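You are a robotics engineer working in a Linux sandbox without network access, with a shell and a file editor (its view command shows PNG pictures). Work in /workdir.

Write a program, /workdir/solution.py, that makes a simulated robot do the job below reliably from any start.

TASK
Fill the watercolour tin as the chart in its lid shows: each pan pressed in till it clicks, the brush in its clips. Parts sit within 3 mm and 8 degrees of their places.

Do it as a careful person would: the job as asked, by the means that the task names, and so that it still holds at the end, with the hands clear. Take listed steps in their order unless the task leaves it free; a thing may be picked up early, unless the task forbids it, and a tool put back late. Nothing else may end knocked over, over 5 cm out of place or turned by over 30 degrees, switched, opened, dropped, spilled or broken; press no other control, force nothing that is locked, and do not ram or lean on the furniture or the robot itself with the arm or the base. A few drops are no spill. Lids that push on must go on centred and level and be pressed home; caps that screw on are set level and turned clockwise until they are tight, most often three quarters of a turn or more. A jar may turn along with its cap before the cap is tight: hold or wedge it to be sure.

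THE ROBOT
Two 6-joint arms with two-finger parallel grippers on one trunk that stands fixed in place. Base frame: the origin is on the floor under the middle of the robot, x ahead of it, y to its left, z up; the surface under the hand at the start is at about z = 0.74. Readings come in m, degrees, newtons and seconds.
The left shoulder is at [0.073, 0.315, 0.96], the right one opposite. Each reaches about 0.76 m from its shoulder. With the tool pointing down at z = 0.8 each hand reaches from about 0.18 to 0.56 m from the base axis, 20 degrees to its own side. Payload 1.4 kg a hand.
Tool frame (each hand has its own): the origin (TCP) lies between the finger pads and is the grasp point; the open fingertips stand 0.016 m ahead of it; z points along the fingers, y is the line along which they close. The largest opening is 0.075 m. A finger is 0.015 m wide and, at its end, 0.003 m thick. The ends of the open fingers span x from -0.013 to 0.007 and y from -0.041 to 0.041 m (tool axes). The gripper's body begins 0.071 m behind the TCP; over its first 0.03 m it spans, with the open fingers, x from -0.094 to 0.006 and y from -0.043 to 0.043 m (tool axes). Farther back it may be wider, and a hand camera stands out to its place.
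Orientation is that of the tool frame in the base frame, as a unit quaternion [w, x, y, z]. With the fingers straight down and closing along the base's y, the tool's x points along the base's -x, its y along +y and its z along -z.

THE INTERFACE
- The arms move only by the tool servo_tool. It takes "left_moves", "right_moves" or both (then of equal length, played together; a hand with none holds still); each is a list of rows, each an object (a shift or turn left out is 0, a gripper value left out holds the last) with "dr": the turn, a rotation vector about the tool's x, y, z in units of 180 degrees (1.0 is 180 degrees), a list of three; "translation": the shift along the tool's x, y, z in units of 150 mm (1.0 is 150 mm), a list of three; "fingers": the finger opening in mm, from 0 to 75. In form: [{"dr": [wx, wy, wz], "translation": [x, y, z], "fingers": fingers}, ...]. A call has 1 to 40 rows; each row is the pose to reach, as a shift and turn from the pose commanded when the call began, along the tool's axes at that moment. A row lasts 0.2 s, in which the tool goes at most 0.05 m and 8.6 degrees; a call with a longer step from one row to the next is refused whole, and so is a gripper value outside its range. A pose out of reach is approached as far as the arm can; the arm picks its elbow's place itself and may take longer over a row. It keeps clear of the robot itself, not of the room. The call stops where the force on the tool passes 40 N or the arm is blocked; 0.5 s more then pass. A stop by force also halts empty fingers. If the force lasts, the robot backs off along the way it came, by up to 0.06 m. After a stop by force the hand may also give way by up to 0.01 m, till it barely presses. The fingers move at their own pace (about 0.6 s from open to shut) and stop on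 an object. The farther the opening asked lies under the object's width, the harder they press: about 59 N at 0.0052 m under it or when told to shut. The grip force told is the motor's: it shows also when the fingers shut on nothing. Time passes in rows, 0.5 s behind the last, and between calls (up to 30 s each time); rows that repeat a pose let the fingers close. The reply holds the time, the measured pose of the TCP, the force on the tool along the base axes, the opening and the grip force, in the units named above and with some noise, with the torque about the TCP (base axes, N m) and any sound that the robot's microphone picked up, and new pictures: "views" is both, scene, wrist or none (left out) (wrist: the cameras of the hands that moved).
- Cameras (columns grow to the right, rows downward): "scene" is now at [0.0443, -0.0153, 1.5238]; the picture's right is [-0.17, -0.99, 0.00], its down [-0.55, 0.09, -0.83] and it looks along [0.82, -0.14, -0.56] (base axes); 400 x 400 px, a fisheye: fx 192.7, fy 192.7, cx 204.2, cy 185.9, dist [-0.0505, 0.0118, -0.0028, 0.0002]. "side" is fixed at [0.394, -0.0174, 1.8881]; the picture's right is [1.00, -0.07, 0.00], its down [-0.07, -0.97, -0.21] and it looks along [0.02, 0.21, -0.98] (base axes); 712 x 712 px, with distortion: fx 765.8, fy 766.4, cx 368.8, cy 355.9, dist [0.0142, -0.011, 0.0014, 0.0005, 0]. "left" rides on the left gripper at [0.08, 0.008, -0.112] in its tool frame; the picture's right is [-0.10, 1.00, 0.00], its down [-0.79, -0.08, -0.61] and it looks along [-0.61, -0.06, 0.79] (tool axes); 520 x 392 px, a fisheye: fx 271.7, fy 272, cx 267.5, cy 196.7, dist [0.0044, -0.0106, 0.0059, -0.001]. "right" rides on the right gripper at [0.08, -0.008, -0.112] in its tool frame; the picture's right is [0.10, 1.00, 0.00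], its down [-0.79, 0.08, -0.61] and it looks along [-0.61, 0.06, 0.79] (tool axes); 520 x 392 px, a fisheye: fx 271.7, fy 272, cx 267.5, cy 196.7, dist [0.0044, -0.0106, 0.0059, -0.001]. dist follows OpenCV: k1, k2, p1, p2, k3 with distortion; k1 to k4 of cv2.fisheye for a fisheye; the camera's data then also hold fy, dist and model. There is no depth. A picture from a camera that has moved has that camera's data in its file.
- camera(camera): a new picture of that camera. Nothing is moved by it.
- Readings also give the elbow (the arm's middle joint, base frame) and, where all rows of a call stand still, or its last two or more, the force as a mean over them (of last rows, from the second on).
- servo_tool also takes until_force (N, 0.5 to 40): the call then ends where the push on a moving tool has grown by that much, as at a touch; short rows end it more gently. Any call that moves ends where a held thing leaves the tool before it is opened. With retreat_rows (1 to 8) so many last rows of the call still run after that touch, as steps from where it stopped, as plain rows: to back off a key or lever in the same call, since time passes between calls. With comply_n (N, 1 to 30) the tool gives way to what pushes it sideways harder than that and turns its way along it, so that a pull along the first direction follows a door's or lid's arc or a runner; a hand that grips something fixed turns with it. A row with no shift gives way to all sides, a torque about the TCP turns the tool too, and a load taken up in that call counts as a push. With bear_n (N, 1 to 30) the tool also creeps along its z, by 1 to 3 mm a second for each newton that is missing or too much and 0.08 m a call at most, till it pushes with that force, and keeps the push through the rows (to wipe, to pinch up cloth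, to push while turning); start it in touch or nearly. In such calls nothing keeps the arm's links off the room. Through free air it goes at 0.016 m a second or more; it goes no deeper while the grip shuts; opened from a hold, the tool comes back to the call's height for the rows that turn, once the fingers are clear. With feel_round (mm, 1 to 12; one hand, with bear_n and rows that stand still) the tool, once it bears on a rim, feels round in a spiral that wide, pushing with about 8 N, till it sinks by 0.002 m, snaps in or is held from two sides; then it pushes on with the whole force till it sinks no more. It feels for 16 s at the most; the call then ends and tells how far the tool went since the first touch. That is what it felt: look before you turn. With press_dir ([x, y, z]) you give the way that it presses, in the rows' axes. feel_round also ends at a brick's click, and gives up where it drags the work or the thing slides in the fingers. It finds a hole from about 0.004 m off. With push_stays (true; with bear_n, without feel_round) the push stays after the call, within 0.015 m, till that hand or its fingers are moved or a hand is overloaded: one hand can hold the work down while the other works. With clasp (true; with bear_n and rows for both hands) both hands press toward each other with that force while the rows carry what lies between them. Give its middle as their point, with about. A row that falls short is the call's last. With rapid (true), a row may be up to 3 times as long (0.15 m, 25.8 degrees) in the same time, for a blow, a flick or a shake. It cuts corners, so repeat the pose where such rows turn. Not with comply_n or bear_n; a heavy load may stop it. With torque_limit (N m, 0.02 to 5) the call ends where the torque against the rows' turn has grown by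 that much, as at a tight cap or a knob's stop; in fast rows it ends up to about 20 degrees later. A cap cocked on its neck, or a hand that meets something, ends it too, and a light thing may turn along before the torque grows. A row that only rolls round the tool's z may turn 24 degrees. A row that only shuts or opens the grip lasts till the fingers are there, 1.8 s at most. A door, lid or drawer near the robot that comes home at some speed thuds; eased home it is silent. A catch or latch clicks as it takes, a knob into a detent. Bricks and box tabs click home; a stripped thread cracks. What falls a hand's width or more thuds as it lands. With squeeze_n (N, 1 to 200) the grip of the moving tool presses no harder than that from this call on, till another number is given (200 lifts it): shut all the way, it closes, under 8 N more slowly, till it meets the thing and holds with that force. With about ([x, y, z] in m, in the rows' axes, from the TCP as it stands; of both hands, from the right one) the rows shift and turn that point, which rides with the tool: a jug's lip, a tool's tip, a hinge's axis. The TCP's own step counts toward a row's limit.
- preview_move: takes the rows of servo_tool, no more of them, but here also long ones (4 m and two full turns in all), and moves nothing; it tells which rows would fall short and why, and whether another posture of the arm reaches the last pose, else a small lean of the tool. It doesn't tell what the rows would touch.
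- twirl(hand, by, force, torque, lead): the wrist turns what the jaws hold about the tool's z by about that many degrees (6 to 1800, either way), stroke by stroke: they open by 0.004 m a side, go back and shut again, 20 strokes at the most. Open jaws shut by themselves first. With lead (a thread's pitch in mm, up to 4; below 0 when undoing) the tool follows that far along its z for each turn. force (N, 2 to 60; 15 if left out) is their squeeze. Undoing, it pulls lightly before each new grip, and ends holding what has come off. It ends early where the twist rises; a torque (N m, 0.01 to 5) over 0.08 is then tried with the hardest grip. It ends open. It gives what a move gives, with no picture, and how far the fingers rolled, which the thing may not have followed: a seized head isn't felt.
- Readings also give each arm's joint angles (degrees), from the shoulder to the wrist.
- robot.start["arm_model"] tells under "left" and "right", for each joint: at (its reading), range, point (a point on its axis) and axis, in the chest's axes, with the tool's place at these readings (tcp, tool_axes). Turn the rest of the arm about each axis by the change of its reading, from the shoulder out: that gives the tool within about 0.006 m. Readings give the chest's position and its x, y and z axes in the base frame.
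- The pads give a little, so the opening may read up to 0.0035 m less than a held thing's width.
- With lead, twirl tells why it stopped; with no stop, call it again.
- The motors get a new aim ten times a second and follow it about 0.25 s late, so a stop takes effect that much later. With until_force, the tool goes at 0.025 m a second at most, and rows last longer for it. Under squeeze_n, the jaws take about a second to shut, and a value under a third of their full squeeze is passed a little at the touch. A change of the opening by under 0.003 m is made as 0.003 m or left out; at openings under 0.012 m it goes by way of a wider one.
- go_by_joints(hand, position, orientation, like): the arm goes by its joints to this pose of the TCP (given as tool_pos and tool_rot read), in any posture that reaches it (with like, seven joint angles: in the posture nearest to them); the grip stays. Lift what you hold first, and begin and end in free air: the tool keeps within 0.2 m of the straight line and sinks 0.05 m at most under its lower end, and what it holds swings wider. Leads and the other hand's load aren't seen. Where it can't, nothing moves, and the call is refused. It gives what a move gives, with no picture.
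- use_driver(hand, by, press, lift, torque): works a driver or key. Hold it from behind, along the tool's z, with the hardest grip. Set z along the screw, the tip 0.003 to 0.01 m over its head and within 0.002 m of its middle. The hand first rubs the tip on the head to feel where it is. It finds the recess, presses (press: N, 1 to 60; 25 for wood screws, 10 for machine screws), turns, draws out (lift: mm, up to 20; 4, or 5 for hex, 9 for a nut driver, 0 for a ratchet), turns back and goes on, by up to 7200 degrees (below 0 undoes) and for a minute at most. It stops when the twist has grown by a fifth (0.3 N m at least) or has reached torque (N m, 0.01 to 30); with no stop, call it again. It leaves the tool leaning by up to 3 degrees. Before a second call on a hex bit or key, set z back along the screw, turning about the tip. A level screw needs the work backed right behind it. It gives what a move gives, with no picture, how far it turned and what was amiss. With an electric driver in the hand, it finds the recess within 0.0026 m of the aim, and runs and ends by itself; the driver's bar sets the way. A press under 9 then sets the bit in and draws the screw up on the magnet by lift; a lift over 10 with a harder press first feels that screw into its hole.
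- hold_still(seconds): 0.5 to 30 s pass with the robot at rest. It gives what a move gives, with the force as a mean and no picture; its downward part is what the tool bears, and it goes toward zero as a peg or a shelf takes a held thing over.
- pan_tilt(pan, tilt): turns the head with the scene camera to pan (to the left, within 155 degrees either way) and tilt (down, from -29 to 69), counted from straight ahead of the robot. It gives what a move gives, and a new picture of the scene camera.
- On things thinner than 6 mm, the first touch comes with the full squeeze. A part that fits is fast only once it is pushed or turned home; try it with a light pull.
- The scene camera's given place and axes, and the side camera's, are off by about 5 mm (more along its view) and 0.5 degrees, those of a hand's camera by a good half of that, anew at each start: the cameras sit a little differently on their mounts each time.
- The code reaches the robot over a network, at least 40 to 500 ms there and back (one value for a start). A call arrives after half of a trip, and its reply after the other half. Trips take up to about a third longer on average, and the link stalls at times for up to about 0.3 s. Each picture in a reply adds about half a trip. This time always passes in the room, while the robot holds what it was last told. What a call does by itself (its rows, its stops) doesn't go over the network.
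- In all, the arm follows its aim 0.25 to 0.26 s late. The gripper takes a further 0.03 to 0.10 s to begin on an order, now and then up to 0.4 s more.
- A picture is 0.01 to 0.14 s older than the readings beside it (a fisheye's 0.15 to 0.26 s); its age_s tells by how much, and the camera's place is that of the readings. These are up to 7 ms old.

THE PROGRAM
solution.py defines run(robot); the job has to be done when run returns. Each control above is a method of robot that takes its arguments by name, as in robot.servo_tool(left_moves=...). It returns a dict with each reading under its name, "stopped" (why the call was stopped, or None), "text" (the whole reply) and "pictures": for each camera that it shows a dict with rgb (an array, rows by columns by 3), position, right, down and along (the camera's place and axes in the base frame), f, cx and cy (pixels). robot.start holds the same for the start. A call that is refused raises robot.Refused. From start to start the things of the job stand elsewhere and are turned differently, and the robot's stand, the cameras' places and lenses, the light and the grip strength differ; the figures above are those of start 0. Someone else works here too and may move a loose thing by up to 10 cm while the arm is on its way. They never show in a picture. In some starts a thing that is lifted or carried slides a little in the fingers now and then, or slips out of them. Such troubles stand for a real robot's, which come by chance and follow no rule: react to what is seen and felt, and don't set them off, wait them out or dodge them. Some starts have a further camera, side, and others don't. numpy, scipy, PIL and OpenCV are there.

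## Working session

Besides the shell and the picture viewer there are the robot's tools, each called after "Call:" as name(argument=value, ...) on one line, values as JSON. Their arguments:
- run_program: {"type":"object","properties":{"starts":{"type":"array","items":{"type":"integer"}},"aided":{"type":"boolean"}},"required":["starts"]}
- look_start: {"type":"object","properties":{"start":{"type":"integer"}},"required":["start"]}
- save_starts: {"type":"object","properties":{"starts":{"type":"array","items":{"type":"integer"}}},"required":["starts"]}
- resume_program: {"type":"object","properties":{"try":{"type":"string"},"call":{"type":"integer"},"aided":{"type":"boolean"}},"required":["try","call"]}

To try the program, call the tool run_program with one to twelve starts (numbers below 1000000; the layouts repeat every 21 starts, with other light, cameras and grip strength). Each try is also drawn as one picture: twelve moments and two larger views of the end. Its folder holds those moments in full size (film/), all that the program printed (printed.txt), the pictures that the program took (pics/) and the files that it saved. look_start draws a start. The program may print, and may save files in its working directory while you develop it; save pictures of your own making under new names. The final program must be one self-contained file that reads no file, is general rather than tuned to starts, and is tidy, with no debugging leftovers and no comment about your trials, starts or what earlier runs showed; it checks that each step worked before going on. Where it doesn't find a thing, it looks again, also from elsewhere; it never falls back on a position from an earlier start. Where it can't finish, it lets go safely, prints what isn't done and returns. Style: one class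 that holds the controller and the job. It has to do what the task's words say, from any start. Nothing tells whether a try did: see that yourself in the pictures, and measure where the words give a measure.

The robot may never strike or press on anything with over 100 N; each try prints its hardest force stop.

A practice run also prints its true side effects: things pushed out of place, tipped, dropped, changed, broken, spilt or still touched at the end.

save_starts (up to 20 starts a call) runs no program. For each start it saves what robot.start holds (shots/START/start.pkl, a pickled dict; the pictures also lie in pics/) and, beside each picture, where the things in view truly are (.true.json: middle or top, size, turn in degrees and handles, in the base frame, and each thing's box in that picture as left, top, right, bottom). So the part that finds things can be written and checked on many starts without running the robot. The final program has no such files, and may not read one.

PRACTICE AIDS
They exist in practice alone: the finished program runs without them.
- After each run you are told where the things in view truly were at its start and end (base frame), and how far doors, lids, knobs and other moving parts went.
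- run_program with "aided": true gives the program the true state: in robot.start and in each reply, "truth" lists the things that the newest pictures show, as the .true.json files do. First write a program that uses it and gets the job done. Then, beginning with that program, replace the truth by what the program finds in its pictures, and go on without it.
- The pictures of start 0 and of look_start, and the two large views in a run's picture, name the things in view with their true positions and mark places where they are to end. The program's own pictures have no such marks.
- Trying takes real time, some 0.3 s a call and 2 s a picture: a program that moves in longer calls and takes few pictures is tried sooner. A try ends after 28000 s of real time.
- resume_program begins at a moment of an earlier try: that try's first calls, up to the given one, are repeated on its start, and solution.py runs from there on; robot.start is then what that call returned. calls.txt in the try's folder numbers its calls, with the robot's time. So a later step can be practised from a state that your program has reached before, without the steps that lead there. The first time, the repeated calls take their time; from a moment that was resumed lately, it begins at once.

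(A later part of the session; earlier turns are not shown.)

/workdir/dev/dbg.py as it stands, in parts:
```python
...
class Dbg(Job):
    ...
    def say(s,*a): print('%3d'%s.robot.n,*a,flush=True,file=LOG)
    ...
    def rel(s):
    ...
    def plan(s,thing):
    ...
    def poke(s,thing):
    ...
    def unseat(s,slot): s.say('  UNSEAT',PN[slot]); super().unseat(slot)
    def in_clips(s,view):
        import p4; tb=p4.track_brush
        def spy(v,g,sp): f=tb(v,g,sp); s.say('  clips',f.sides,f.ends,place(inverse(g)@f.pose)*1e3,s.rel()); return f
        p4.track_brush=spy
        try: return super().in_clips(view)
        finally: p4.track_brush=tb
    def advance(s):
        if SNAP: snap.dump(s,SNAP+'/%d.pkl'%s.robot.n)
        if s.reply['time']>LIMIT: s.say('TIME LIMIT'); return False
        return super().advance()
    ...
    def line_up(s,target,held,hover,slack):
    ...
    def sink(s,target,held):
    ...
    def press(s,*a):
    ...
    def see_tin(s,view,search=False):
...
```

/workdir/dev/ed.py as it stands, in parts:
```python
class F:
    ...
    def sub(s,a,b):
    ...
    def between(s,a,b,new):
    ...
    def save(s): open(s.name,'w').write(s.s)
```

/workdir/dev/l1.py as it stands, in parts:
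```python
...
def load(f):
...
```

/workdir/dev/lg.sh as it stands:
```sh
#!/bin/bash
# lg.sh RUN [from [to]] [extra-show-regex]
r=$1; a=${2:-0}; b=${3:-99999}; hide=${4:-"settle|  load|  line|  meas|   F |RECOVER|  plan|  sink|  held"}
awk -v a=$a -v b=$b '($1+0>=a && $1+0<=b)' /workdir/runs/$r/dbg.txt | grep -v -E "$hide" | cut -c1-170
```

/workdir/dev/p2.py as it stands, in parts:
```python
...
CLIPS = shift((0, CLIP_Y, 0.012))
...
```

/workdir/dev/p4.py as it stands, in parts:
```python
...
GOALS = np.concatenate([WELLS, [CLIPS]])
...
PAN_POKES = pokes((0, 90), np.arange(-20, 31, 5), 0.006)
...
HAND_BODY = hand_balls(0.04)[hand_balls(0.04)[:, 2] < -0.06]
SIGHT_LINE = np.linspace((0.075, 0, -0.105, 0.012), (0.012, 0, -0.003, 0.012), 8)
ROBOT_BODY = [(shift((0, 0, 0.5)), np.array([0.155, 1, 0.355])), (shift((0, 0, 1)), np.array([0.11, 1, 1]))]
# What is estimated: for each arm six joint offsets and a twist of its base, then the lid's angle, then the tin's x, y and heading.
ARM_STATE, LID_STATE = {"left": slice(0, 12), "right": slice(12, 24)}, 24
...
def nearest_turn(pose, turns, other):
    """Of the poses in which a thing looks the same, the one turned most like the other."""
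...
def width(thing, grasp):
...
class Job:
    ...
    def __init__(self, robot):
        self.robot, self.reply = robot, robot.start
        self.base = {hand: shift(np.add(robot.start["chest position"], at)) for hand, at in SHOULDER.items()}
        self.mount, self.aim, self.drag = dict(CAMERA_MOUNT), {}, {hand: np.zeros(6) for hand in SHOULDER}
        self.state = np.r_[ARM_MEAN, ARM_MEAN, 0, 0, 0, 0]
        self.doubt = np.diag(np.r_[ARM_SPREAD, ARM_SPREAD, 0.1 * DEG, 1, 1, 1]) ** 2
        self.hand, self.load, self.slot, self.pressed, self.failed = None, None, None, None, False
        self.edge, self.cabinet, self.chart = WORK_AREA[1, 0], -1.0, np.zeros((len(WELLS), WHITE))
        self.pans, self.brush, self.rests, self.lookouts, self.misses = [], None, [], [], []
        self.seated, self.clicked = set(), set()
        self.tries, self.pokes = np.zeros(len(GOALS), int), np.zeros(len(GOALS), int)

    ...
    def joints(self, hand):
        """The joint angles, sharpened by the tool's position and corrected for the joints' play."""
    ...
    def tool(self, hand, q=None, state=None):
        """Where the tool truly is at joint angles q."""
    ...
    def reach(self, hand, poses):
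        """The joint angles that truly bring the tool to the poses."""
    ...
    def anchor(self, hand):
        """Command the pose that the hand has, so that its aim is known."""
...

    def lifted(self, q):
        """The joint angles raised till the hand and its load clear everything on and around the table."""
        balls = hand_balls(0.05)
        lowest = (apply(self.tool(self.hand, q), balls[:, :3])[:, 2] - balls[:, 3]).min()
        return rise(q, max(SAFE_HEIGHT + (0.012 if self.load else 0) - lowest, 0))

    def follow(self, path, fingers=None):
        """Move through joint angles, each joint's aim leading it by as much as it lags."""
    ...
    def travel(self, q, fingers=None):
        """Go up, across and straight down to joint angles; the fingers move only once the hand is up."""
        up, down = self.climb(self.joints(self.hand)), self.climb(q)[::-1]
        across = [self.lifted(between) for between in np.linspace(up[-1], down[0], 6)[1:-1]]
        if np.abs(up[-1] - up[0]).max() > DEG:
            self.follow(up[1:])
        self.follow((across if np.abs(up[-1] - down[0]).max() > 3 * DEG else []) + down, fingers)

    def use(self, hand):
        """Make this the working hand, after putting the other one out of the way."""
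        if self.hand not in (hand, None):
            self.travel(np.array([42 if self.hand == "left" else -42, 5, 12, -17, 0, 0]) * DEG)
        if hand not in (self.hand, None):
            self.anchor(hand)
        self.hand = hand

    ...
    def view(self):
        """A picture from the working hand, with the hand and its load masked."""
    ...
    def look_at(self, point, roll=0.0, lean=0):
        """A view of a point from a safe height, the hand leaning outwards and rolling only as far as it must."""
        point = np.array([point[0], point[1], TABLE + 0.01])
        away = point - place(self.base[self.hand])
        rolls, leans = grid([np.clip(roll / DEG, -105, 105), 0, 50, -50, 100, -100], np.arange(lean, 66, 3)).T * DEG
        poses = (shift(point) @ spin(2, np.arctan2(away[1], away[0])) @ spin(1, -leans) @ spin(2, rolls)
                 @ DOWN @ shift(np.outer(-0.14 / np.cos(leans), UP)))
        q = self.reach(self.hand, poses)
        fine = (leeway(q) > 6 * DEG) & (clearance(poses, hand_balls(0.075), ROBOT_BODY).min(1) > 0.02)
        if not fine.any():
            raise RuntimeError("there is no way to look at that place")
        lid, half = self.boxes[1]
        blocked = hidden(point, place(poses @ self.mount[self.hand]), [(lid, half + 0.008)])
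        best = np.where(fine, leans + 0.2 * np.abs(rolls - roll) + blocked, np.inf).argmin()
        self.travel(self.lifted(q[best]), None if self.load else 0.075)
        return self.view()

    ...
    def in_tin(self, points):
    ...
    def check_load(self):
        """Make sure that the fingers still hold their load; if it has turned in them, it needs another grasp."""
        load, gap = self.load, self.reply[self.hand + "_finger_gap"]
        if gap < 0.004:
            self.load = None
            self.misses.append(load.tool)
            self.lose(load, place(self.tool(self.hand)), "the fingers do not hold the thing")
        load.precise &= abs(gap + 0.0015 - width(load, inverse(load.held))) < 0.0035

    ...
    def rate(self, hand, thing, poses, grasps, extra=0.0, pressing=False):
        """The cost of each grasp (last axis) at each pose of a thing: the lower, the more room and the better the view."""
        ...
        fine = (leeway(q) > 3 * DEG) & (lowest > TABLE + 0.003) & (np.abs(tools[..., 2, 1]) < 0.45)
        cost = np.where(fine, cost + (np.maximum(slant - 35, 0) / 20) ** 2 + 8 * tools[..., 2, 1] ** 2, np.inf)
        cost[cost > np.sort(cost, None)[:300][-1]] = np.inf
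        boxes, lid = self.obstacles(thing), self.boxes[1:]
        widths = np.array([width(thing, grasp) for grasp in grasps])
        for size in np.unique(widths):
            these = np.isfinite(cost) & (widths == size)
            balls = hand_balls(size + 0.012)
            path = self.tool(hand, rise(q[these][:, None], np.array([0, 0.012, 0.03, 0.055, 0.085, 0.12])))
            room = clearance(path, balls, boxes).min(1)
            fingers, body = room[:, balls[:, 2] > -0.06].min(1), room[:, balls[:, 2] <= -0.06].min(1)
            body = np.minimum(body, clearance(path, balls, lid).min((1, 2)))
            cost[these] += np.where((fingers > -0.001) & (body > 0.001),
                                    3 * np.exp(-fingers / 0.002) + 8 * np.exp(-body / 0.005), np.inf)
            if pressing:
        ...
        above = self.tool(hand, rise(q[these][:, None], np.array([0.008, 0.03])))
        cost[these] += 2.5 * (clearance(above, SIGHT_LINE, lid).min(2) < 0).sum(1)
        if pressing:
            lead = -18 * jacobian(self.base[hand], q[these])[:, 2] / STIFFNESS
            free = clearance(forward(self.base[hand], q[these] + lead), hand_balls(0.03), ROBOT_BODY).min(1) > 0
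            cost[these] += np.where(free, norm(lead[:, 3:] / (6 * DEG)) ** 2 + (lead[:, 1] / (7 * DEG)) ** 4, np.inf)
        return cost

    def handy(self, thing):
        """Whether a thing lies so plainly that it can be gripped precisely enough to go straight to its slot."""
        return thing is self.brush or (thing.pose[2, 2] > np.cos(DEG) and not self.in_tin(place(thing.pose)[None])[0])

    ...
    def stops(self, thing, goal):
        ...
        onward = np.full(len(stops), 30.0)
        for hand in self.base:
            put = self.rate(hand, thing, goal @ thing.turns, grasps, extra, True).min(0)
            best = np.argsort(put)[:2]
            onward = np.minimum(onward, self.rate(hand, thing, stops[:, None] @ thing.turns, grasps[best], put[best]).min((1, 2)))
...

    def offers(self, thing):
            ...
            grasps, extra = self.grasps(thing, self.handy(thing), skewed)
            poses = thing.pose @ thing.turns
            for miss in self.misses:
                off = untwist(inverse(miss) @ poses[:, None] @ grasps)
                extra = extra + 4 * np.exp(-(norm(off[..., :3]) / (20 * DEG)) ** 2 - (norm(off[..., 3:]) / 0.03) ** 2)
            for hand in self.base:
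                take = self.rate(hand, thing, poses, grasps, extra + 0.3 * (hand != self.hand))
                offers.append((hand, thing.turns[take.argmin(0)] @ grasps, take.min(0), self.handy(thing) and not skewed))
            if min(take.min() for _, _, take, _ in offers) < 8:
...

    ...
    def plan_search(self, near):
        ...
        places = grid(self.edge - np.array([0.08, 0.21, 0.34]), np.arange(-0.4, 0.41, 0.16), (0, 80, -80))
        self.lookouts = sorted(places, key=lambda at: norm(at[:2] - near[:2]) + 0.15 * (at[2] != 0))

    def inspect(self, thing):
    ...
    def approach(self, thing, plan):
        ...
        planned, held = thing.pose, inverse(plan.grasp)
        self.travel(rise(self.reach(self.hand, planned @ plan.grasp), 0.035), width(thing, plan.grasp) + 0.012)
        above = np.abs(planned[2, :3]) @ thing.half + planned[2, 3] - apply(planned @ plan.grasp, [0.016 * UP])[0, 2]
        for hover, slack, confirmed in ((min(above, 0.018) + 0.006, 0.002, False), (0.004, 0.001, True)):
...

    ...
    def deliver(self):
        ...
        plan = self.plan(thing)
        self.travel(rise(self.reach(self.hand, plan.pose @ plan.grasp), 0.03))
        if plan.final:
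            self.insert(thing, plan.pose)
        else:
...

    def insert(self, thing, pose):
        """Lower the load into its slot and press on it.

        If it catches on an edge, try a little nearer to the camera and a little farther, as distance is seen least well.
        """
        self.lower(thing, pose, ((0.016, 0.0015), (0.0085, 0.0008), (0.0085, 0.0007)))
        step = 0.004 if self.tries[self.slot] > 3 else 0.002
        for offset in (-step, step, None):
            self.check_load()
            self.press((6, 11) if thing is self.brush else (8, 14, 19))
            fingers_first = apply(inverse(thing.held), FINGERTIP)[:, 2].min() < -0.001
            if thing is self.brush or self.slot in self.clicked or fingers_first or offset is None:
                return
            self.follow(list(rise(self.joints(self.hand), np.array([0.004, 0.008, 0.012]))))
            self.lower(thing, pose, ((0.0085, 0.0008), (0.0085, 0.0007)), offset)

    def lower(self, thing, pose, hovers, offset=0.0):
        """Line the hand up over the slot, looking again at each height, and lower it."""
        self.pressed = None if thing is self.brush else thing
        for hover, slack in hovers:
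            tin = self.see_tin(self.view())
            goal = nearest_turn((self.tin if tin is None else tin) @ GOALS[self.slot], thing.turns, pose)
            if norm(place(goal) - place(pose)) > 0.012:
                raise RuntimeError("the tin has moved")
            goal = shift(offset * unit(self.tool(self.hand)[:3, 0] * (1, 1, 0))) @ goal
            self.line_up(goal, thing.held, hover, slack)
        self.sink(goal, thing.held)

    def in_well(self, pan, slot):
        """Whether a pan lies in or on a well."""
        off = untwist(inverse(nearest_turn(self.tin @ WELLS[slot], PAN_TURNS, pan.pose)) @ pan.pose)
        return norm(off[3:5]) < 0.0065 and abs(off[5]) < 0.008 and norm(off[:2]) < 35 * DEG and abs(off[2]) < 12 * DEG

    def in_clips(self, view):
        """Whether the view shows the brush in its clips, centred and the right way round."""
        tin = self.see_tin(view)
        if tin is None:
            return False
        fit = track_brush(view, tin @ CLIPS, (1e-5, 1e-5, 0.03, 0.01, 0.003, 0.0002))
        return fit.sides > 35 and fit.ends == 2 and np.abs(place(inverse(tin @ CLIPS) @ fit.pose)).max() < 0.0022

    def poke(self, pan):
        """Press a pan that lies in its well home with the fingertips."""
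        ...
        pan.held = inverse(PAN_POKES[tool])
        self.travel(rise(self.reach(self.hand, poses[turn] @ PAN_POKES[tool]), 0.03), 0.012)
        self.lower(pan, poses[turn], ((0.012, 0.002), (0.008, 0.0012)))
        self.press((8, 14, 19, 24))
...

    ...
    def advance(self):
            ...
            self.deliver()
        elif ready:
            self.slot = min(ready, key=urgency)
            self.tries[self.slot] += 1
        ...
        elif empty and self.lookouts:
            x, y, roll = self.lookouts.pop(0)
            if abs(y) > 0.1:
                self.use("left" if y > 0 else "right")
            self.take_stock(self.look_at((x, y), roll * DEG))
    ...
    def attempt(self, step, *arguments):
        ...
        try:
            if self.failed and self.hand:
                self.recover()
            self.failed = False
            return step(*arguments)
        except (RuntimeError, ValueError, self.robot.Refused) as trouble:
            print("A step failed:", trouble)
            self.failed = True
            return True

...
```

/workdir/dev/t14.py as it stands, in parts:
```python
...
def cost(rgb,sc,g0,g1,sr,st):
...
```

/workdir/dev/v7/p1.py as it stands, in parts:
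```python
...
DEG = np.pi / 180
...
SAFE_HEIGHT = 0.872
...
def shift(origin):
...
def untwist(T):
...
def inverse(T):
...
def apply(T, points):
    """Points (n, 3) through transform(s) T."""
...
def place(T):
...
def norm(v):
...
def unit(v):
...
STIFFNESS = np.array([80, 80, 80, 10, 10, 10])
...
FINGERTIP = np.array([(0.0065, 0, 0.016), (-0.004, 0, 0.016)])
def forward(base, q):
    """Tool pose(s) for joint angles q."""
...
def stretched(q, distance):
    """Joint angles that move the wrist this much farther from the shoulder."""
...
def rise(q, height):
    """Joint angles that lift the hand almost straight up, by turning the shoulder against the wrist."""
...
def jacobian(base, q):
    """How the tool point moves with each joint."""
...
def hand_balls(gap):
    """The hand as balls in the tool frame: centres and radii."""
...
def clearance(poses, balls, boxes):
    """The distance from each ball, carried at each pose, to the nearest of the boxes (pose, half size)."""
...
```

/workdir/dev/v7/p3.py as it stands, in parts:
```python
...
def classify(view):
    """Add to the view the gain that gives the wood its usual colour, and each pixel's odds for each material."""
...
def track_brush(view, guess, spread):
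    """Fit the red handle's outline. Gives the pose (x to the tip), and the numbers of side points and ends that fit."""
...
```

```bash
cd /workdir/dev; ./lg.sh 044_start301 355 424 "settle|   F |RECOVER" | cut -c1-150; echo ....; ./lg.sh 044_start301 466 556 "settle|   F |RECOVER" | cut -c1-150
```

```text
358   plan right final 9.3 pitch 25 w 9 up 1.00 [ 40.  71. -49. -46. -12. -24.]
360   meas True err [ 2.3 -1.6  0.6] tilt 0/3 
361   line 10 n1 [-0.2 -0.8] z 8.6 [ 0.5  0.3 -0. ]
362   meas True err [ 2.3 -1.6  0.6] tilt 0/3 
363   line 4 n1 [ 0.1 -0.1] z 2.3 [ 0.3  0.4 -0.1]
364   sink n1 [-0.8 -0.7 -0.4] 
365   held [ 4.1  0.  14.5] gap 0.0064 True
365   plan right final 7.5 pitch 25 w 9 up 1.00 [ 40.  72. -51. -45. -12. -24.]
368   load [ 4.  -0.1 13.9] turn [0.  1.1 0.1] true [ 6.   0.8 14.4] tilt 12/9
368   plan right final 8.0 pitch 26 w 9 up 1.00 [ 40.  70. -47. -49. -12. -23.]
370   load [ 4.4 -0.1 13.2] turn [0.  1.5 0. ] true [ 6.3  0.5 14.4] tilt 1/4
371   line 16 n1 [0.1 1.3] z 17.0 [ 0.2 -1.3  0.2]
372   load [ 4.3 -0.1 13.3] turn [-0.   1.3 -0. ] true [ 7.   0.6 14.1] tilt 1/5
380   line 8 n8 [-0.4  1.9] z 11.2 [ 0.1 -1.   0.3]
381   load [ 4.3 -0.1 13.2] turn [-0.   1.4 -0. ] true [ 7.1  0.8 14.5] tilt 1/5
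383   line 8 n2 [-0.2 -0.1] z 8.0 [-0.8 -0.8  0. ]
388   sink n5 [-0.2 -0.3  2.4] true [2.3 0.  2. ] yaw 1 tilt 6
395   clips 50 2 [ 8.1 -0.9 -0. ] true [7.4 0.  0. ] yaw 1 tilt 18
395   review err [-0.5 -0.7  5.1] tilt 0/18 False
395   left travel brush true [7.4 0.  0. ] yaw 1 tilt 18
395 HANDLE travel brush t=1079 err [-0.5 -0.7  5.1] tilt 0/18
399   clips 44 2 [ 7.8 -1.  -0. ] true [7.4 0.  0. ] yaw 1 tilt 18
399   plan left final 6.5 pitch 20 w 9 up 1.00 [-30.  65. -37. -41.  14.  38.]
401   meas True err [ 3.7 -1.4  0.5] tilt 0/18 
403   line 10 n2 [-0.2 -0.5] z 12.1 [ 0.3 -1.  -0.1]
404   meas True err [ 4.1 -1.5  0.5] tilt 0/18 
408   line 4 n4 [-0.5  0.6] z 5.3 [-0.1 -0.   0.1]
413   sink n5 [1.3 0.  3.9] 
413   line 4 n0 [-0.1  0.8] z 3.9 [ 0.1  0.2 -0. ]
418   sink n5 [ 1.6 -0.5  3.9] 
421   load [ 6.9  0.2 16.8] turn [0.  1.3 0. ] true [10.7  1.2 18. ] tilt 2/18
421   held [ 6.9  0.2 16.8] gap 0.0051 False
421   plan left stop 10.3 pitch 21 w 9 up 1.00 [ -4.  27.  36. -71.  20.  61.]
423    heard thud
423 A step failed: stopped in row 8 (left hand): the held thing left the tool; the commanded pose is now the measured one
....
466   clips 27 1 [ -9.5 -10.6   0. ] true [-109.2  228.    -8. ] yaw 49 tilt 34
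466   review err [ 5.  -0.6  0.3] tilt 0/34 False
466   left travel brush true [-109.2  228.    -8. ] yaw 49 tilt 34
466 HANDLE travel brush t=1259 err [ 5.  -0.6  0.3] tilt 0/34
468   clips 28 1 [ -8.6 -10.7   0. ] true [-109.2  228.    -8. ] yaw 49 tilt 34
468   plan left final 5.5 pitch 15 w 9 up 1.00 [-29.  72. -51. -30.  11.  37.]
470   meas True err [5.8 0.1 1. ] tilt 0/34 
471   line 11 n1 [ 0.4 -0.9] z 9.3 [-0.8 -0.8  0.1]
472   meas True err [ 5.7 -0.2  0.8] tilt 0/34 
473   line 4 n1 [ 0.7 -0.4] z 4.0 [-0.8 -0.8  0.1]
474   sink n1 [ 1.  -0.8  0.8] 
475   held [ 2.   0.  15.9] gap 0.0067 True
475   plan left final 3.9 pitch 16 w 9 up 1.00 [-29.  70. -48. -32.  11.  38.]
478   load [ 2.6 -0.3 14.6] turn [-0.   1.6 -0.1] true [ 4.6  3.3 14.9] tilt 10/17
478   plan left final 4.9 pitch 17 w 9 up 1.00 [-29.  68. -44. -36.  12.  38.]
480   load [ 2.5 -0.3 14.6] turn [-0.   1.6 -0.1] true [ 5.   1.7 15.2] tilt 1/24
482   line 16 n2 [-1.7  0.1] z 14.5 [ 0.7 -0.6  0.3]
483   load [ 2.6 -0.3 14.5] turn [-0.   1.6 -0.1] true [ 4.6  2.2 15. ] tilt 1/24
487   line 8 n4 [-0.1  0.3] z 10.2 [-0.2 -0.4  0. ]
488   load [ 2.5 -0.3 14.6] turn [-0.   1.6 -0.1] true [ 5.7  1.9 15.1] tilt 1/23
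489   line 8 n1 [ 0.6 -0.2] z 9.2 [-0.1 -0.6  0.1]
494   sink n5 [ 1.4 -0.3  2.3] true [ 1.8 -0.   1. ] yaw 0 tilt 23
501   clips 31 2 [ 2.4  0.6 -0. ] true [ 1.6 -1.   0. ] yaw -1 tilt 0
501   review err [ 3.5 -0.9  1.7] tilt 0/0 False
501   left travel brush true [ 1.6 -1.   0. ] yaw -1 tilt 0
501 HANDLE travel brush t=1345 err [ 3.5 -0.9  1.7] tilt 0/0
503   clips 29 2 [ 2.4 -0.5 -0. ] true [ 1.6 -1.   0. ] yaw -1 tilt 0
503   plan left final 13.5 pitch 20 w 9 up 1.00 [-30.  65. -37. -41.  14.  38.]
505   meas True err [ 3.1 -1.9  1. ] tilt 0/0 
506   line 10 n1 [ 1.7 -1. ] z 10.8 [-0.3 -1.3  0. ]
507   meas True err [ 3.2 -1.5  1.4] tilt 0/0 
509   line 4 n2 [-1.2  0.1] z 4.2 [ 0.4 -0.7 -0. ]
514   sink n5 [-0.1 -0.7  2.8] 
515 A step failed: the fingers do not hold the thing
519   stock [392.3 143.7 984.4] []
521   stock [461.  156.3 959.2] []
523   stock [374.7  30.6 960.9] []
525   stock [454.3  51.7 937.7] []
527   stock [ 305.5  133.8 1001.4] []
529   stock [404.6 266.8 995.3] []
529 HANDLE travel brush t=1416 err [-26.6  -6.8  -0.1] tilt 0/18
531   clips 48 2 [ 2.3 -1.4 -0. ] true [ 1.8 -0.   0. ] yaw 0 tilt 18
531   plan left stop 16.5 pitch 10 w 9 up 1.00 [  1.  30.  31. -60.  12.  87.]
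533   meas True err [-30.1  -7.2   1.8] tilt 0/18 
534   line 11 n1 [-0.4 -1. ] z 10.9 [ 0.2 -0.5 -0. ]
535   meas True err [-30.6  -8.1   1.6] tilt 0/18 
538   line 4 n3 [-0.7 -0.2] z 4.3 [ 0.1 -0.7  0.1]
543   sink n5 [-0.5 -0.8  2.4] 
546   load [ 2.1  0.  17.3] turn [-0.  -0.1 -0. ] true [-29.4   2.3  23.7] tilt 1/19
546   held [ 2.1  0.  17.3] gap 0.0061 True
546   plan left stop 9.6 pitch 9 w 9 up 1.00 [  2.  30.  31. -59.  11.  86.]
549   load [ 2.1  0.  17.3] turn [-0.  -0.1 -0. ] true [-31.5   6.   25.9] tilt 9/23
549   no tin False
549   plan left stop 9.6 pitch 9 w 9 up 1.00 [  2.  30.  31. -59.  11.  86.]
551   line 8 n1 [ 1.9 -0.3] z 7.8 [1.4 0.  0.1]
553 A step failed: stopped in row 1 (left hand): the held thing left the tool; the commanded pose is now the measured one
555 A step failed: the fingers do not hold the thing
```

```bash
cd /workdir/dev; grep -n "def \|^[A-Z_, ]* = " p3.py | head -80; sed -n '/^def brush_edges/,$p' p3.py | head -5
```

```text
7:MATERIALS = {
21:NAMES = list(MATERIALS)
22:BLACK, WHITE, WOOD = map(NAMES.index, ("black", "white", "wood"))
23:SHADES, SPREADS = (np.array(column, np.float32) for column in zip(*MATERIALS.values()))
24:GROUND_LIGHT = {WOOD: SHADES[WOOD].sum(), WHITE: 600}
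25:VAGUENESS = np.log(SPREADS.prod(1) / SPREADS[WOOD].prod())
26:WORK_AREA = np.array([(0.26, -0.4), (0.66, 0.5)])
29:def tone(rgb):
35:def unlikeness(rgb, shades):
44:def lit(view, light=1.0):
50:def material_costs(view, rgb, light=1.0):
57:def classify(view):
70:def evidence(view, materials):
75:def far_edge(view):
83:def cabinet_end(view, edge):
90:def paint_costs(view, poses):
99:def search_tin(view, edge, count=4):
112:    def score(places, blur):
141:PAN = np.array([0.0095, 0.015, 0.006])
142:BOARD = 0.008
143:CORNERS = grid((-1, 1), (-1, 1), (-1, 1))
144:FACES = np.array([[0, 1, 3, 2], [4, 6, 7, 5], [0, 4, 5, 1], [2, 3, 7, 6], [0, 2, 6, 4], [1, 5, 7, 3]])
145:PAN_BODY = CORNERS * (0.0094, 0.0149, 0.00525) - (0, 0, 0.00075)
146:PAN_PAINT = CORNERS * (0.0083, 0.0141, 0.00075) + (0, 0, 0.00525)
147:LEANS = np.array([(0, 0), (0, 20), (25, 0), (47, 0), (22, 16), (22, -16), (90, 0), (90, 18), (90, -18), (180, 0),
149:ATTITUDES = (spin(2, np.arange(0, 360, 15) * DEG) @ (spin(0, LEANS[:, 1]) @ spin(1, LEANS[:, 0]))[:, None])
152:def face_cover(corners, directions, blur):
164:def pan_layers(poses, directions, blur):
172:def pan_patch(view, poses, image):
186:def draw_pan(patch, poses, blur):
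195:def fit_pan(view, guess, spread, blurs=(1.6, 0.6)):
208:def straightness(view, image, pose):
222:def judge_pans(view, poses):
259:def resting(pose):
268:def underside(pose):
273:def refit_pan(view, pose, turn=0.2, lift=0.004):
280:def best_pan(view, guesses):
298:def is_pan(sighting):
308:def track_paint(view, guess, paint, spread):
327:        def residuals(x):
336:def turn_between(a, b):
341:def fuse(sightings):
360:def guess_pans(view, point, paint_map, white_map):
376:def on_level(view, uv, height):
382:def find_pans(view, wanted):
407:BRUSH = np.array([0.066, 0.0045, 0.0045])
408:FERRULE = 0.036
410:BRUSH_LEVELS = TABLE + np.array([0.0045, 0.0123, 0.022])
413:def track_brush(view, guess, spread):
432:        def residuals(step):
442:def refit_brush(view, pose):
449:def find_brush(view, wanted):
```

```bash
cd /workdir/runs; for d in 03[6-9]_start* 04[0-4]_start*; do [ -f $d/dbg.txt ] || continue; n=$(grep -c "HANDLE travel" $d/dbg.txt); [ $n = 0 ] && continue; s=$(awk '/HANDLE travel/{f=1} f&&/sink/&&/true/{l=$0} f&&/  clips/{print l; print $0; exit}' $d/dbg.txt | sed -e 's/ yaw.*//' -e 's/^ *[0-9]* *//' | tr '\n' '|'); echo "$d n=$n $s" | cut -c1-170; done
```

```text
038_start104 n=1 sink n2 [-0.9 -0.8  1.5] true [0.7 0.3 1. ]|clips 50 2 [ 0.3 -0.   0. ] true [ 1.3 -0.5  0. ]|
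043_start1003 n=1 sink n5 [-0.1 -1.5  1.4] true [1.9 0.3 1. ]|clips 50 2 [ 1.6 -1.3 -0. ] true [1.9 0.3 0. ]|
043_start101 n=3 sink n2 [-3.  -0.9  0.6] true [-2.5 -0.4  0. ]|clips 50 2 [-2.9 -0.4 -0. ] true [-3.4  0.1  0. ]|
043_start104 n=1 sink n1 [-1.5 -0.9  1.7] true [2.1 0.1 2. ]|clips 50 2 [ 1.9 -0.1  0. ] true [2.1 0.1 0. ]|
043_start106 n=1 sink n1 [-1.5 -1.1  1.2] true [-1.2 -1.   0. ]|clips 50 2 [-0.7 -1.9 -0. ] true [-1.2 -1.   0. ]|
043_start109 n=2 sink n1 [-0.5 -0.3  0.2] true [-0.3 -0.3  1. ]|clips 50 2 [-0.1 -0.9 -0. ] true [-0.3 -0.3  1. ]|
043_start15 n=2 sink n2 [-0.6 -2.9  1.5] true [194.5 115.6  -7. ]|clips 26 0 [  0.  -13.3   0. ] true [197.6 117.6  -8. ]|
043_start227 n=2 sink n2 [-1.4 -0.8  1.7] true [-2.5 -0.4  1. ]|clips 50 2 [-2.7 -1.3 -0. ] true [-3.  -1.2  0. ]|
043_start238 n=1 sink n1 [-1.1 -1.   2. ] true [1.5 1.2 1. ]|clips 50 2 [ 1.2 -1.7 -0. ] true [1.3 0.2 0. ]|
043_start258 n=1 sink n5 [-0.9 -0.1  1.3] true [0.2 0.4 1. ]|clips 49 2 [ 0.2 -1.6 -0. ] true [0.2 0.4 0. ]|
044_start15 n=2 sink n5 [-1.5 -0.5  1.8] true [194.5 112.6  -6. ]|clips 26 0 [  0.  -13.4   0. ] true [193.5 112.6  -8. ]|
044_start245 n=1 sink n1 [-0.3 -0.4  1.5] true [-0. -0.  2.]|clips 50 2 [ 0.5 -0.3 -0. ] true [ 1.  -0.1  0. ]|
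044_start300 n=1 sink n5 [0.2 0.  1.8] true [ 1.3 -0.4  0. ]|clips 50 2 [ 1.7 -1.2 -0. ] true [ 1.3 -0.4  0. ]|
044_start301 n=16 sink n5 [-0.2 -0.3  2.4] true [2.3 0.  2. ]|clips 50 2 [ 8.1 -0.9 -0. ] true [7.4 0.  0. ]|
044_start302 n=1 sink n1 [-1.1 -0.6  1.3] true [-1.6  0.9  1. ]|clips 50 2 [-1.1 -0.2 -0. ] true [-2.2 -0.4  0. ]|
044_start303 n=1 sink n1 [-1.3 -0.1  1.5] true [-0.   0.8  2. ]|clips 50 2 [-0.  -0.3 -0. ] true [-0.2 -0.1  0. ]|
044_start304 n=1 sink n4 [-1.8 -0.2  1.3] true [-2.5 -0.3  1. ]|clips 50 2 [-2.1 -0.9 -0. ] true [-2.5 -0.3  0. ]|
044_start306 n=1 sink n2 [-1.7 -0.5  0.3] true [-2.8 -0.9  1. ]|clips 50 2 [-1.7 -1.6 -0. ] true [-1.9 -0.5  0. ]|
044_start307 n=1 sink n1 [-1.  -0.3  0.8] true [0.5 0.3 0. ]|clips 50 2 [ 0.6 -0.6  0. ] true [0.5 0.3 0. ]|
044_start308 n=1 sink n1 [-1.8 -0.8  1.4] true [ 0.9 -1.1  2. ]|clips 50 2 [ 0.4 -0.4 -0. ] true [-0.1 -1.   0. ]|
```

```bash
cd /workdir/dev; sed -n '400,470p' p3.py
```

```text
        if is_pan(pan) and all(norm(place(pan.pose) - place(other.pose)) > 0.012 for other in found):
            found.append(pan)
    return found


# ---------------------------------------------------------------- the brush

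BRUSH = np.array([0.066, 0.0045, 0.0045])
FERRULE = 0.036
# The heights at which the brush can lie: on the table, on a board or in the clips, and on its rests.
BRUSH_LEVELS = TABLE + np.array([0.0045, 0.0123, 0.022])


def track_brush(view, guess, spread):
    """Fit the red handle's outline. Gives the pose (x to the tip), and the numbers of side points and ends that fit."""
    image = cv2.GaussianBlur(view.rgb @ (view.gain * np.float32([1, -1.35, 0])) + 100, (0, 0), 0.7)
    start = pose = inverse(view.pose) @ guess
    along = np.linspace(-0.062, FERRULE - 0.003, 25)
    radius = np.interp(along, (-0.066, -0.048), (0.0028, 0.0042))
    for reach in (8, 5, 3, 2, 1.5):
        eye = place(inverse(pose))
        near = unit(eye * (0, 1, 1))
        side, x = np.cross((1, 0, 0), near), np.eye(3)[0]
        edges = [(a * x + s * r * side, x, -s * side) for a, r in zip(along, radius) for s in (-1, 1)]
        for s in (-0.001, 0, 0.001):
            edges += [(-0.066 * x + np.sign(eye[0] + 0.066) * 0.0027 * near + s * side, side, x),
                      (FERRULE * x + 0.004 * near + s * side, side, -x)]
        edges = np.array(edges).transpose(1, 0, 2)
        uv, normals = edge_normals(view, pose, edges)
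        offset, contrast = find_edges(image, uv, normals, reach)
        clear = in_sight(view, uv + 2 * normals) & in_sight(view, uv - 2 * normals) & (contrast > 0.04)

        def residuals(step):
            moved = pixels(view, apply(pose @ twist(step), edges[0])) - uv
            return ((moved * normals).sum(-1) - offset) * clear

        step, _ = least_squares(residuals, [1e-4] * 3 + [1e-5] * 3, spread, untwist(inverse(start) @ pose), reach / 2)
        good = clear & (np.abs(residuals(step)) < 1.2)
        pose = pose @ twist(step)
    return SimpleNamespace(pose=view.pose @ pose, sides=good[:50].sum(), ends=int(good[50::2].any()) + int(good[51::2].any()))


def refit_brush(view, pose):
    """Fit the brush from a pose, at the nearest height at which it can lie."""
    line = place(pose) - place(view.pose)
    level = BRUSH_LEVELS[np.abs(BRUSH_LEVELS - pose[2, 3]).argmin()]
    return track_brush(view, shift(line * (level - pose[2, 3]) / line[2]) @ pose, (1e-5, 1e-5, 0.1, 0.006, 0.006, 0.001))


def find_brush(view, wanted):
    """The brush, if the view shows all its handle at a place for which wanted(points) holds."""
    red = evidence(view, [NAMES.index("red")])
    rows, columns = np.nonzero(red[::3, ::3] > 0)
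    seeds = on_level(view, 3 * np.stack([columns, rows], 1), TABLE + 0.015)
    seeds = seeds[wanted(seeds) & (norm(seeds - place(view.pose)) < 0.36)]
    if not len(seeds):
        return None
    poses = (shift(seeds)[:, None] @ spin(2, np.arange(0, 360, 4) * DEG)).reshape(-1, 4, 4)
    seen = (inverse(view.pose) @ poses).astype(np.float32)
    parts = ((grid(np.linspace(-0.06, 0.032, 12), (-0.002, 0.002), [0]), red),
             (grid(np.linspace(-0.055, 0.03, 5), (-0.009, 0.009), [0]), -red),
             (grid((-0.074, 0.043), [0, 0], [0]), -red), (grid((0.042, 0.048), [0], [0]), evidence(view, [WHITE])))
    scores = sum(sample(image, pixels(view, apply(seen, points))).sum(1) for points, image in parts)
    spread = (1e-5, 1e-5, 0.1, 0.01, 0.01, 0.01)
    ways = track_brush(view, poses[scores.argmax()], spread).pose @ [np.eye(4), shift((FERRULE - BRUSH[0], 0, 0)) @ spin(2, np.pi)]
    head = project(view, apply(ways, grid(np.linspace(0.04, 0.06, 11), (-0.007, 0, 0.007), [0]))).reshape(2, -1, 3, 2)
    colours = sample(view.rgb, head).astype(float)
    contrast = (norm(colours - colours[:, :, 1:2])[..., ::2].min(2) * in_sight(view, head).all(2)).sum(1)
    fit = refit_brush(view, track_brush(view, ways[contrast.argmax()], spread).pose)
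    return fit if scores.max() > 20 and fit.sides > 40 and fit.ends == 2 and contrast.max() > 1.5 * contrast.min() else None
```

```bash
cd /workdir/dev; mkdir -p v8; cp p1.py p2.py p3.py p4.py dbg.py v8/; python - <<'P'
from ed import F
f=F('p4.py')
# self-collision
f.sub('''        return rise(q, max(SAFE_HEIGHT + (0.012 if self.load else 0) - lowest, 0))
''','''        q = rise(q, max(SAFE_HEIGHT + (0.012 if self.load else 0) - lowest, 0))
        for _ in range(3):
            q = stretched(q, max(BODY_ROOM - self.body_room(self.hand, q), 0))
        return q
''')
f.sub('''    def lifted(self, q):
        """The joint angles raised till the hand and its load clear everything on and around the table."""
''','''    def body_room(self, hand, q):
        """How far the hand stays from the robot's own body at joint angles q."""
        return clearance(forward(self.base[hand], q), HAND_BODY, ROBOT_BODY).min(-1)

    def lifted(self, q):
        """The joint angles raised till the hand and its load clear the robot and everything on and around the table."""
''')
f.sub('''# What is estimated''','''BODY_ROOM = 0.035
# What is estimated''')
f.sub('''(clearance(poses, hand_balls(0.075), ROBOT_BODY).min(1) > 0.02)''','''(self.body_room(self.hand, q) > BODY_ROOM)''')
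f.sub('''            path = self.tool(hand, rise(q[these][:, None], np.array([0, 0.012, 0.03, 0.055, 0.085, 0.12])))
''','''            path = self.tool(hand, rise(q[these][:, None], np.array([0, 0.012, 0.03, 0.055, 0.085, 0.12])))
''')
f.sub('''        cost[these] += 2.5 * (clearance(above, SIGHT_LINE, lid).min(2) < 0).sum(1)
        if pressing:
            lead = -18 * jacobian(self.base[hand], q[these])[:, 2] / STIFFNESS
            free = clearance(forward(self.base[hand], q[these] + lead), hand_balls(0.03), ROBOT_BODY).min(1) > 0
''','''        cost[these] += 2.5 * (clearance(above, SIGHT_LINE, lid).min(2) < 0).sum(1)
        room = self.body_room(hand, rise(q[these][:, None], np.array([0, 0.03, 0.06]))).min(1)
        cost[these] += np.where(room > 0.008, 30 * np.maximum(1 - room / BODY_ROOM, 0) ** 2, np.inf)
        for miss in self.misses:
            off = untwist(inverse(miss) @ tools[these])
            cost[these] += 4 * np.exp(-(norm(off[:, :3]) / (20 * DEG)) ** 2 - (norm(off[:, 3:]) / 0.03) ** 2)
        if pressing:
            lead = -18 * jacobian(self.base[hand], q[these])[:, 2] / STIFFNESS
            free = self.body_room(hand, q[these] + lead) > 0.008
''')
f.sub('''            poses = thing.pose @ thing.turns
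            for miss in self.misses:
                off = untwist(inverse(miss) @ poses[:, None] @ grasps)
                extra = extra + 4 * np.exp(-(norm(off[..., :3]) / (20 * DEG)) ** 2 - (norm(off[..., 3:]) / 0.03) ** 2)
            for hand in self.base:
                take = self.rate(hand, thing, poses, grasps, extra + 0.3 * (hand != self.hand))
''','''            for hand in self.base:
                take = self.rate(hand, thing, thing.pose @ thing.turns, grasps, extra + 0.3 * (hand != self.hand))
''')
# record misses
f.sub('''self.hand, self.load, self.slot, self.pressed, self.failed = None, None, None, None, False
''','''self.hand, self.load, self.slot, self.pressed, self.target, self.failed = None, None, None, None, None, False
''')
f.sub('''        self.pans, self.brush, self.rests, self.lookouts, self.misses = [], None, [], [], []
''','''        self.pans, self.brush, self.rests, self.misses, self.lookouts, self.glances = [], None, [], [], [], 0
''')
f.sub('''    def use(self, hand):
''','''    def head_for(self, tool, height, fingers=None):
        """Travel to some height over a pose of the tool; should the step fail, that pose is shunned later."""
        self.target = tool
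        self.travel(rise(self.reach(self.hand, tool), height), fingers)

    def use(self, hand):
''')
f.sub('''        self.travel(rise(self.reach(self.hand, planned @ plan.grasp), 0.035), width(thing, plan.grasp) + 0.012)
''','''        cramped = thing is self.brush and self.in_tin(place(planned)[None])[0]
        self.head_for(planned @ plan.grasp, 0.035, width(thing, plan.grasp) + (0.007 if cramped else 0.012))
''')
f.sub('''        self.travel(rise(self.reach(self.hand, plan.pose @ plan.grasp), 0.03))
''','''        self.head_for(plan.pose @ plan.grasp, 0.03)
''')
f.sub('''        self.travel(rise(self.reach(self.hand, poses[turn] @ PAN_POKES[tool]), 0.03), 0.012)
''','''        self.head_for(poses[turn] @ PAN_POKES[tool], 0.03, 0.012)
''')
f.sub('''            self.load = None
            self.misses.append(load.tool)
''','''            self.load, self.target = None, load.tool
''')
f.sub('''        try:
            if self.failed and self.hand:
''','''        self.target = None
        try:
            if self.failed and self.hand:
''')
f.sub('''            print("A step failed:", trouble)
''','''            print("A step failed:", trouble)
            self.misses += [] if self.target is None else [self.target]
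''')
# anchoring
f.sub('''            self.follow(up[1:])
        self.follow((across''','''            self.follow(up[1:])
            self.anchor(self.hand)
        self.follow((across''')
# lower / insert
f.between('''    def insert(self, thing, pose):''','''    def in_well(self''','''    def insert(self, thing, pose):
        """Lower the load into its slot and press on it.

        If a pan catches on an edge, try a little nearer to the camera and a little farther, as distance is seen least
        well. If the brush lies off centre, lift it and allow for that.
        """
        hovers, offset = ((0.016, 0.0015), (0.0085, 0.0008), (0.0085, 0.0007)), np.zeros(3)
        for attempt in range(3):
            if attempt:
                self.follow(list(rise(self.joints(self.hand), np.array([0.004, 0.008, 0.012]))))
            self.lower(thing, pose, hovers[attempt > 0:], offset)
            self.check_load()
            if thing is self.brush:
                self.press((6, 11))
                fit = self.see_clips(self.view())
                if not fit or not fit.ends or abs(fit.off) < 0.0015:
                    return
                offset = offset - fit.off * self.tin[:3, 0]
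            else:
                self.press((8, 14, 19))
                if self.slot in self.clicked or apply(inverse(thing.held), FINGERTIP)[:, 2].min() < -0.001:
                    return
                step = 0.004 if self.tries[self.slot] > 3 else 0.002
                offset = (step if attempt else -step) * unit(self.tool(self.hand)[:3, 0] * (1, 1, 0))

    def lower(self, thing, pose, hovers, offset=(0, 0, 0)):
        """Line the hand up over the slot, looking again at each height, and lower it."""
        self.pressed = None if thing is self.brush else thing
        for hover, slack in hovers:
            tin = self.see_tin(self.view())
            goal = nearest_turn((self.tin if tin is None else tin) @ GOALS[self.slot], thing.turns, pose)
            if norm(place(goal) - place(pose)) > 0.012:
                raise RuntimeError("the tin has moved")
            goal = shift(offset) @ goal
            self.line_up(goal, thing.held, hover, slack)
        self.sink(goal, thing.held)
        if self.slot not in self.seated and norm(place(self.tool(self.hand) @ thing.held)[:2] - place(goal)[:2]) > 0.006:
            raise RuntimeError("the hand has strayed from the slot")

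''')
f.between('''    def in_clips(self, view):''','''    def poke(self''','''    def see_clips(self, view):
        """The brush with how far along its clips it is off its place, if the view shows it in them."""
        tin = self.see_tin(view)
        if tin is None:
            return None
        view.free = view.bare
        fit = track_brush(view, tin @ CLIPS, (1e-5, 1e-5, 0.03, 0.01, 0.003, 0.0002))
        fit.off, aside, _ = place(inverse(tin) @ fit.pose) - place(CLIPS)
        return fit if fit.sides > 12 and abs(aside) < 0.003 else None

    def in_clips(self, view):
        """Whether the view shows the brush in its clips, centred and the right way round."""
        fit = self.see_clips(view)
        return fit and fit.sides > 25 and fit.ends == 2 and abs(fit.off) < 0.0024

''')
f.sub('''        classify(view)
        if self.load:
''','''        classify(view)
        view.bare = view.free.copy()
        if self.load:
''')
# search first for a lost thing
f.sub('''        self.lookouts = sorted(places, key=lambda at: norm(at[:2] - near[:2]) + 0.15 * (at[2] != 0))
''','''        places = sorted(places, key=lambda at: norm(at[:2] - near[:2]) + 0.15 * (at[2] != 0))
        self.lookouts, self.glances = [(near[0], near[1], roll) for roll in (0, 80, -80)] + places, 3
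''')
f.sub('''        elif ready:
''','''        elif ready and not (self.glances > 0 and self.slot in empty and self.slot not in things):
''')
f.sub('''            x, y, roll = self.lookouts.pop(0)
''','''            x, y, roll = self.lookouts.pop(0)
            self.glances -= 1
''')
f.save()
f=F('dbg.py')
f.between('''    def in_clips(s,view):''','''    def advance(s)''','''    def see_clips(s,view):
        import p4; tb=p4.track_brush
        def spy(v,g,sp): f=tb(v,g,sp); s.say('  clips' if not s.load else '  heldclips',f.sides,f.ends,place(inverse(g)@f.pose)*1e3,s.rel()); return f
        p4.track_brush=spy
        try: return super().see_clips(view)
        finally: p4.track_brush=tb
''')
f.save()
P
grep -n "CLIPS =" p2.py; grep -n "HAND_BODY" p4.py; python - <<'P'
import sys; sys.path.insert(0,'/workdir/dev')
from p4 import *
print(HAND_BODY.shape); print(np.round(HAND_BODY,3))
P
cat z2.py 2>/dev/null | head -40
```

```text
144:CLIPS = shift((0, CLIP_Y, 0.012))
21:HAND_BODY = hand_balls(0.04)[hand_balls(0.04)[:, 2] < -0.06]
179:        return clearance(forward(self.base[hand], q), HAND_BODY, ROBOT_BODY).min(-1)
574:        lowest = tools[..., 2, 3] + (tools[..., 2, :3] @ HAND_BODY[:, :3].T - HAND_BODY[:, 3]).min(-1)
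(31, 4)
[[-0.07  -0.03  -0.07   0.01 ]
 [-0.07   0.03  -0.07   0.01 ]
 [-0.053 -0.03  -0.07   0.01 ]
 [-0.053  0.03  -0.07   0.01 ]
 [-0.037 -0.03  -0.07   0.01 ]
 [-0.037  0.03  -0.07   0.01 ]
 [-0.02  -0.03  -0.07   0.01 ]
 [-0.02   0.03  -0.07   0.01 ]
 [-0.004 -0.03  -0.07   0.01 ]
 [-0.004  0.03  -0.07   0.01 ]
 [-0.097 -0.033 -0.066  0.01 ]
 [-0.097 -0.011 -0.066  0.01 ]
 [-0.097  0.011 -0.066  0.01 ]
 [-0.097  0.033 -0.066  0.01 ]
 [-0.078 -0.03  -0.088  0.019]
 [-0.078  0.    -0.088  0.019]
 [-0.078  0.03  -0.088  0.019]
 [-0.055 -0.03  -0.088  0.019]
 [-0.055  0.    -0.088  0.019]
 [-0.055  0.03  -0.088  0.019]
 [-0.032 -0.03  -0.088  0.019]
 [-0.032  0.    -0.088  0.019]
 [-0.032  0.03  -0.088  0.019]
 [-0.009 -0.03  -0.088  0.019]
 [-0.009  0.    -0.088  0.019]
 [-0.009  0.03  -0.088  0.019]
 [-0.044  0.    -0.125  0.052]
 [-0.044  0.    -0.19   0.06 ]
 [ 0.02   0.    -0.125  0.012]
 [ 0.05   0.    -0.125  0.012]
 [ 0.087  0.    -0.121  0.024]]
import pickle,re,collections
from p4 import *
np.set_printoptions(suppress=True,linewidth=200,precision=3)
D=[]; C=collections.Counter()
for run in ('045_start306','045_start310'):
    chest,out=pickle.load(open('/workdir/runs/%s/prev.pkl'%run,'rb'))
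    for hand,T,t in out:
        m=re.search(r'short: row (\S+) \(row (\d+): (.*?); short by ([\d.]+) m and ([\d.]+) deg',t)
        C[(m.group(1),m.group(3)) if m else t[:40]]+=1
        if m and m.group(1)=='5' and 'body' in m.group(3): D.append((hand,shift((float(m.group(4)),0,0))@T,True,float(m.group(5)),chest))
        elif t.startswith('every'): D.append((hand,T,False,0,chest))
print(C)
pickle.dump(D,open('z2.pkl','wb'))
P=np.array([d[1] for d in D]); hit=np.array([d[2] for d in D]); B=hand_balls(0.075)
c=clearance(P,B,ROBOT_BODY); print('hit clearance',np.percentile(c.min(1)[hit],[0,5,25,50,75,90,95,99,100])); print('deg',np.percentile([d[3] for d in D if d[2]],[50,90,99]))
pts=apply(P,B[:,:3]); k=(pts[...,0]-B[:,3]).argmin(1); near=pts[np.arange(len(P)),k]; near[:,0]-=B[k,3]; near[:,1]*=[1 if d[0]=='left' else -1 for d in D]
import cv2
im=np.full((800,1500,3),255,np.uint8)
for n,h,kk in zip(near,hit,k):
    if not h: continue
    col=(255,0,0) if kk==len(B)-1 else (0,0,255) if kk>=len(B)-5 else (0,160,0)
    cv2.circle(im,(int(n[0]*3000-100),int(800-(n[2]-.7)*1800)),2,col,-1)
    cv2.circle(im,(int(n[0]*3000+650),int(500-n[1]*1000)),2,col,-1)
for x in (.1,.15,.2): cv2.line(im,(int(x*3000-100),0),(int(x*3000-100),800),(150,)*3); cv2.line(im,(int(x*3000+650),0),(int(x*3000+650),800),(150,)*3)
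for z in (.8,.9,1.0,1.1): cv2.line(im,(0,int(800-(z-.7)*1800)),(700,int(800-(z-.7)*1800)),(150,)*3)
for y in (0,.1,.2,.3,.4): cv2.line(im,(800,int(500-y*1000)),(1500,int(500-y*1000)),(150,)*3)
cv2.imwrite('m1.png',im)
```

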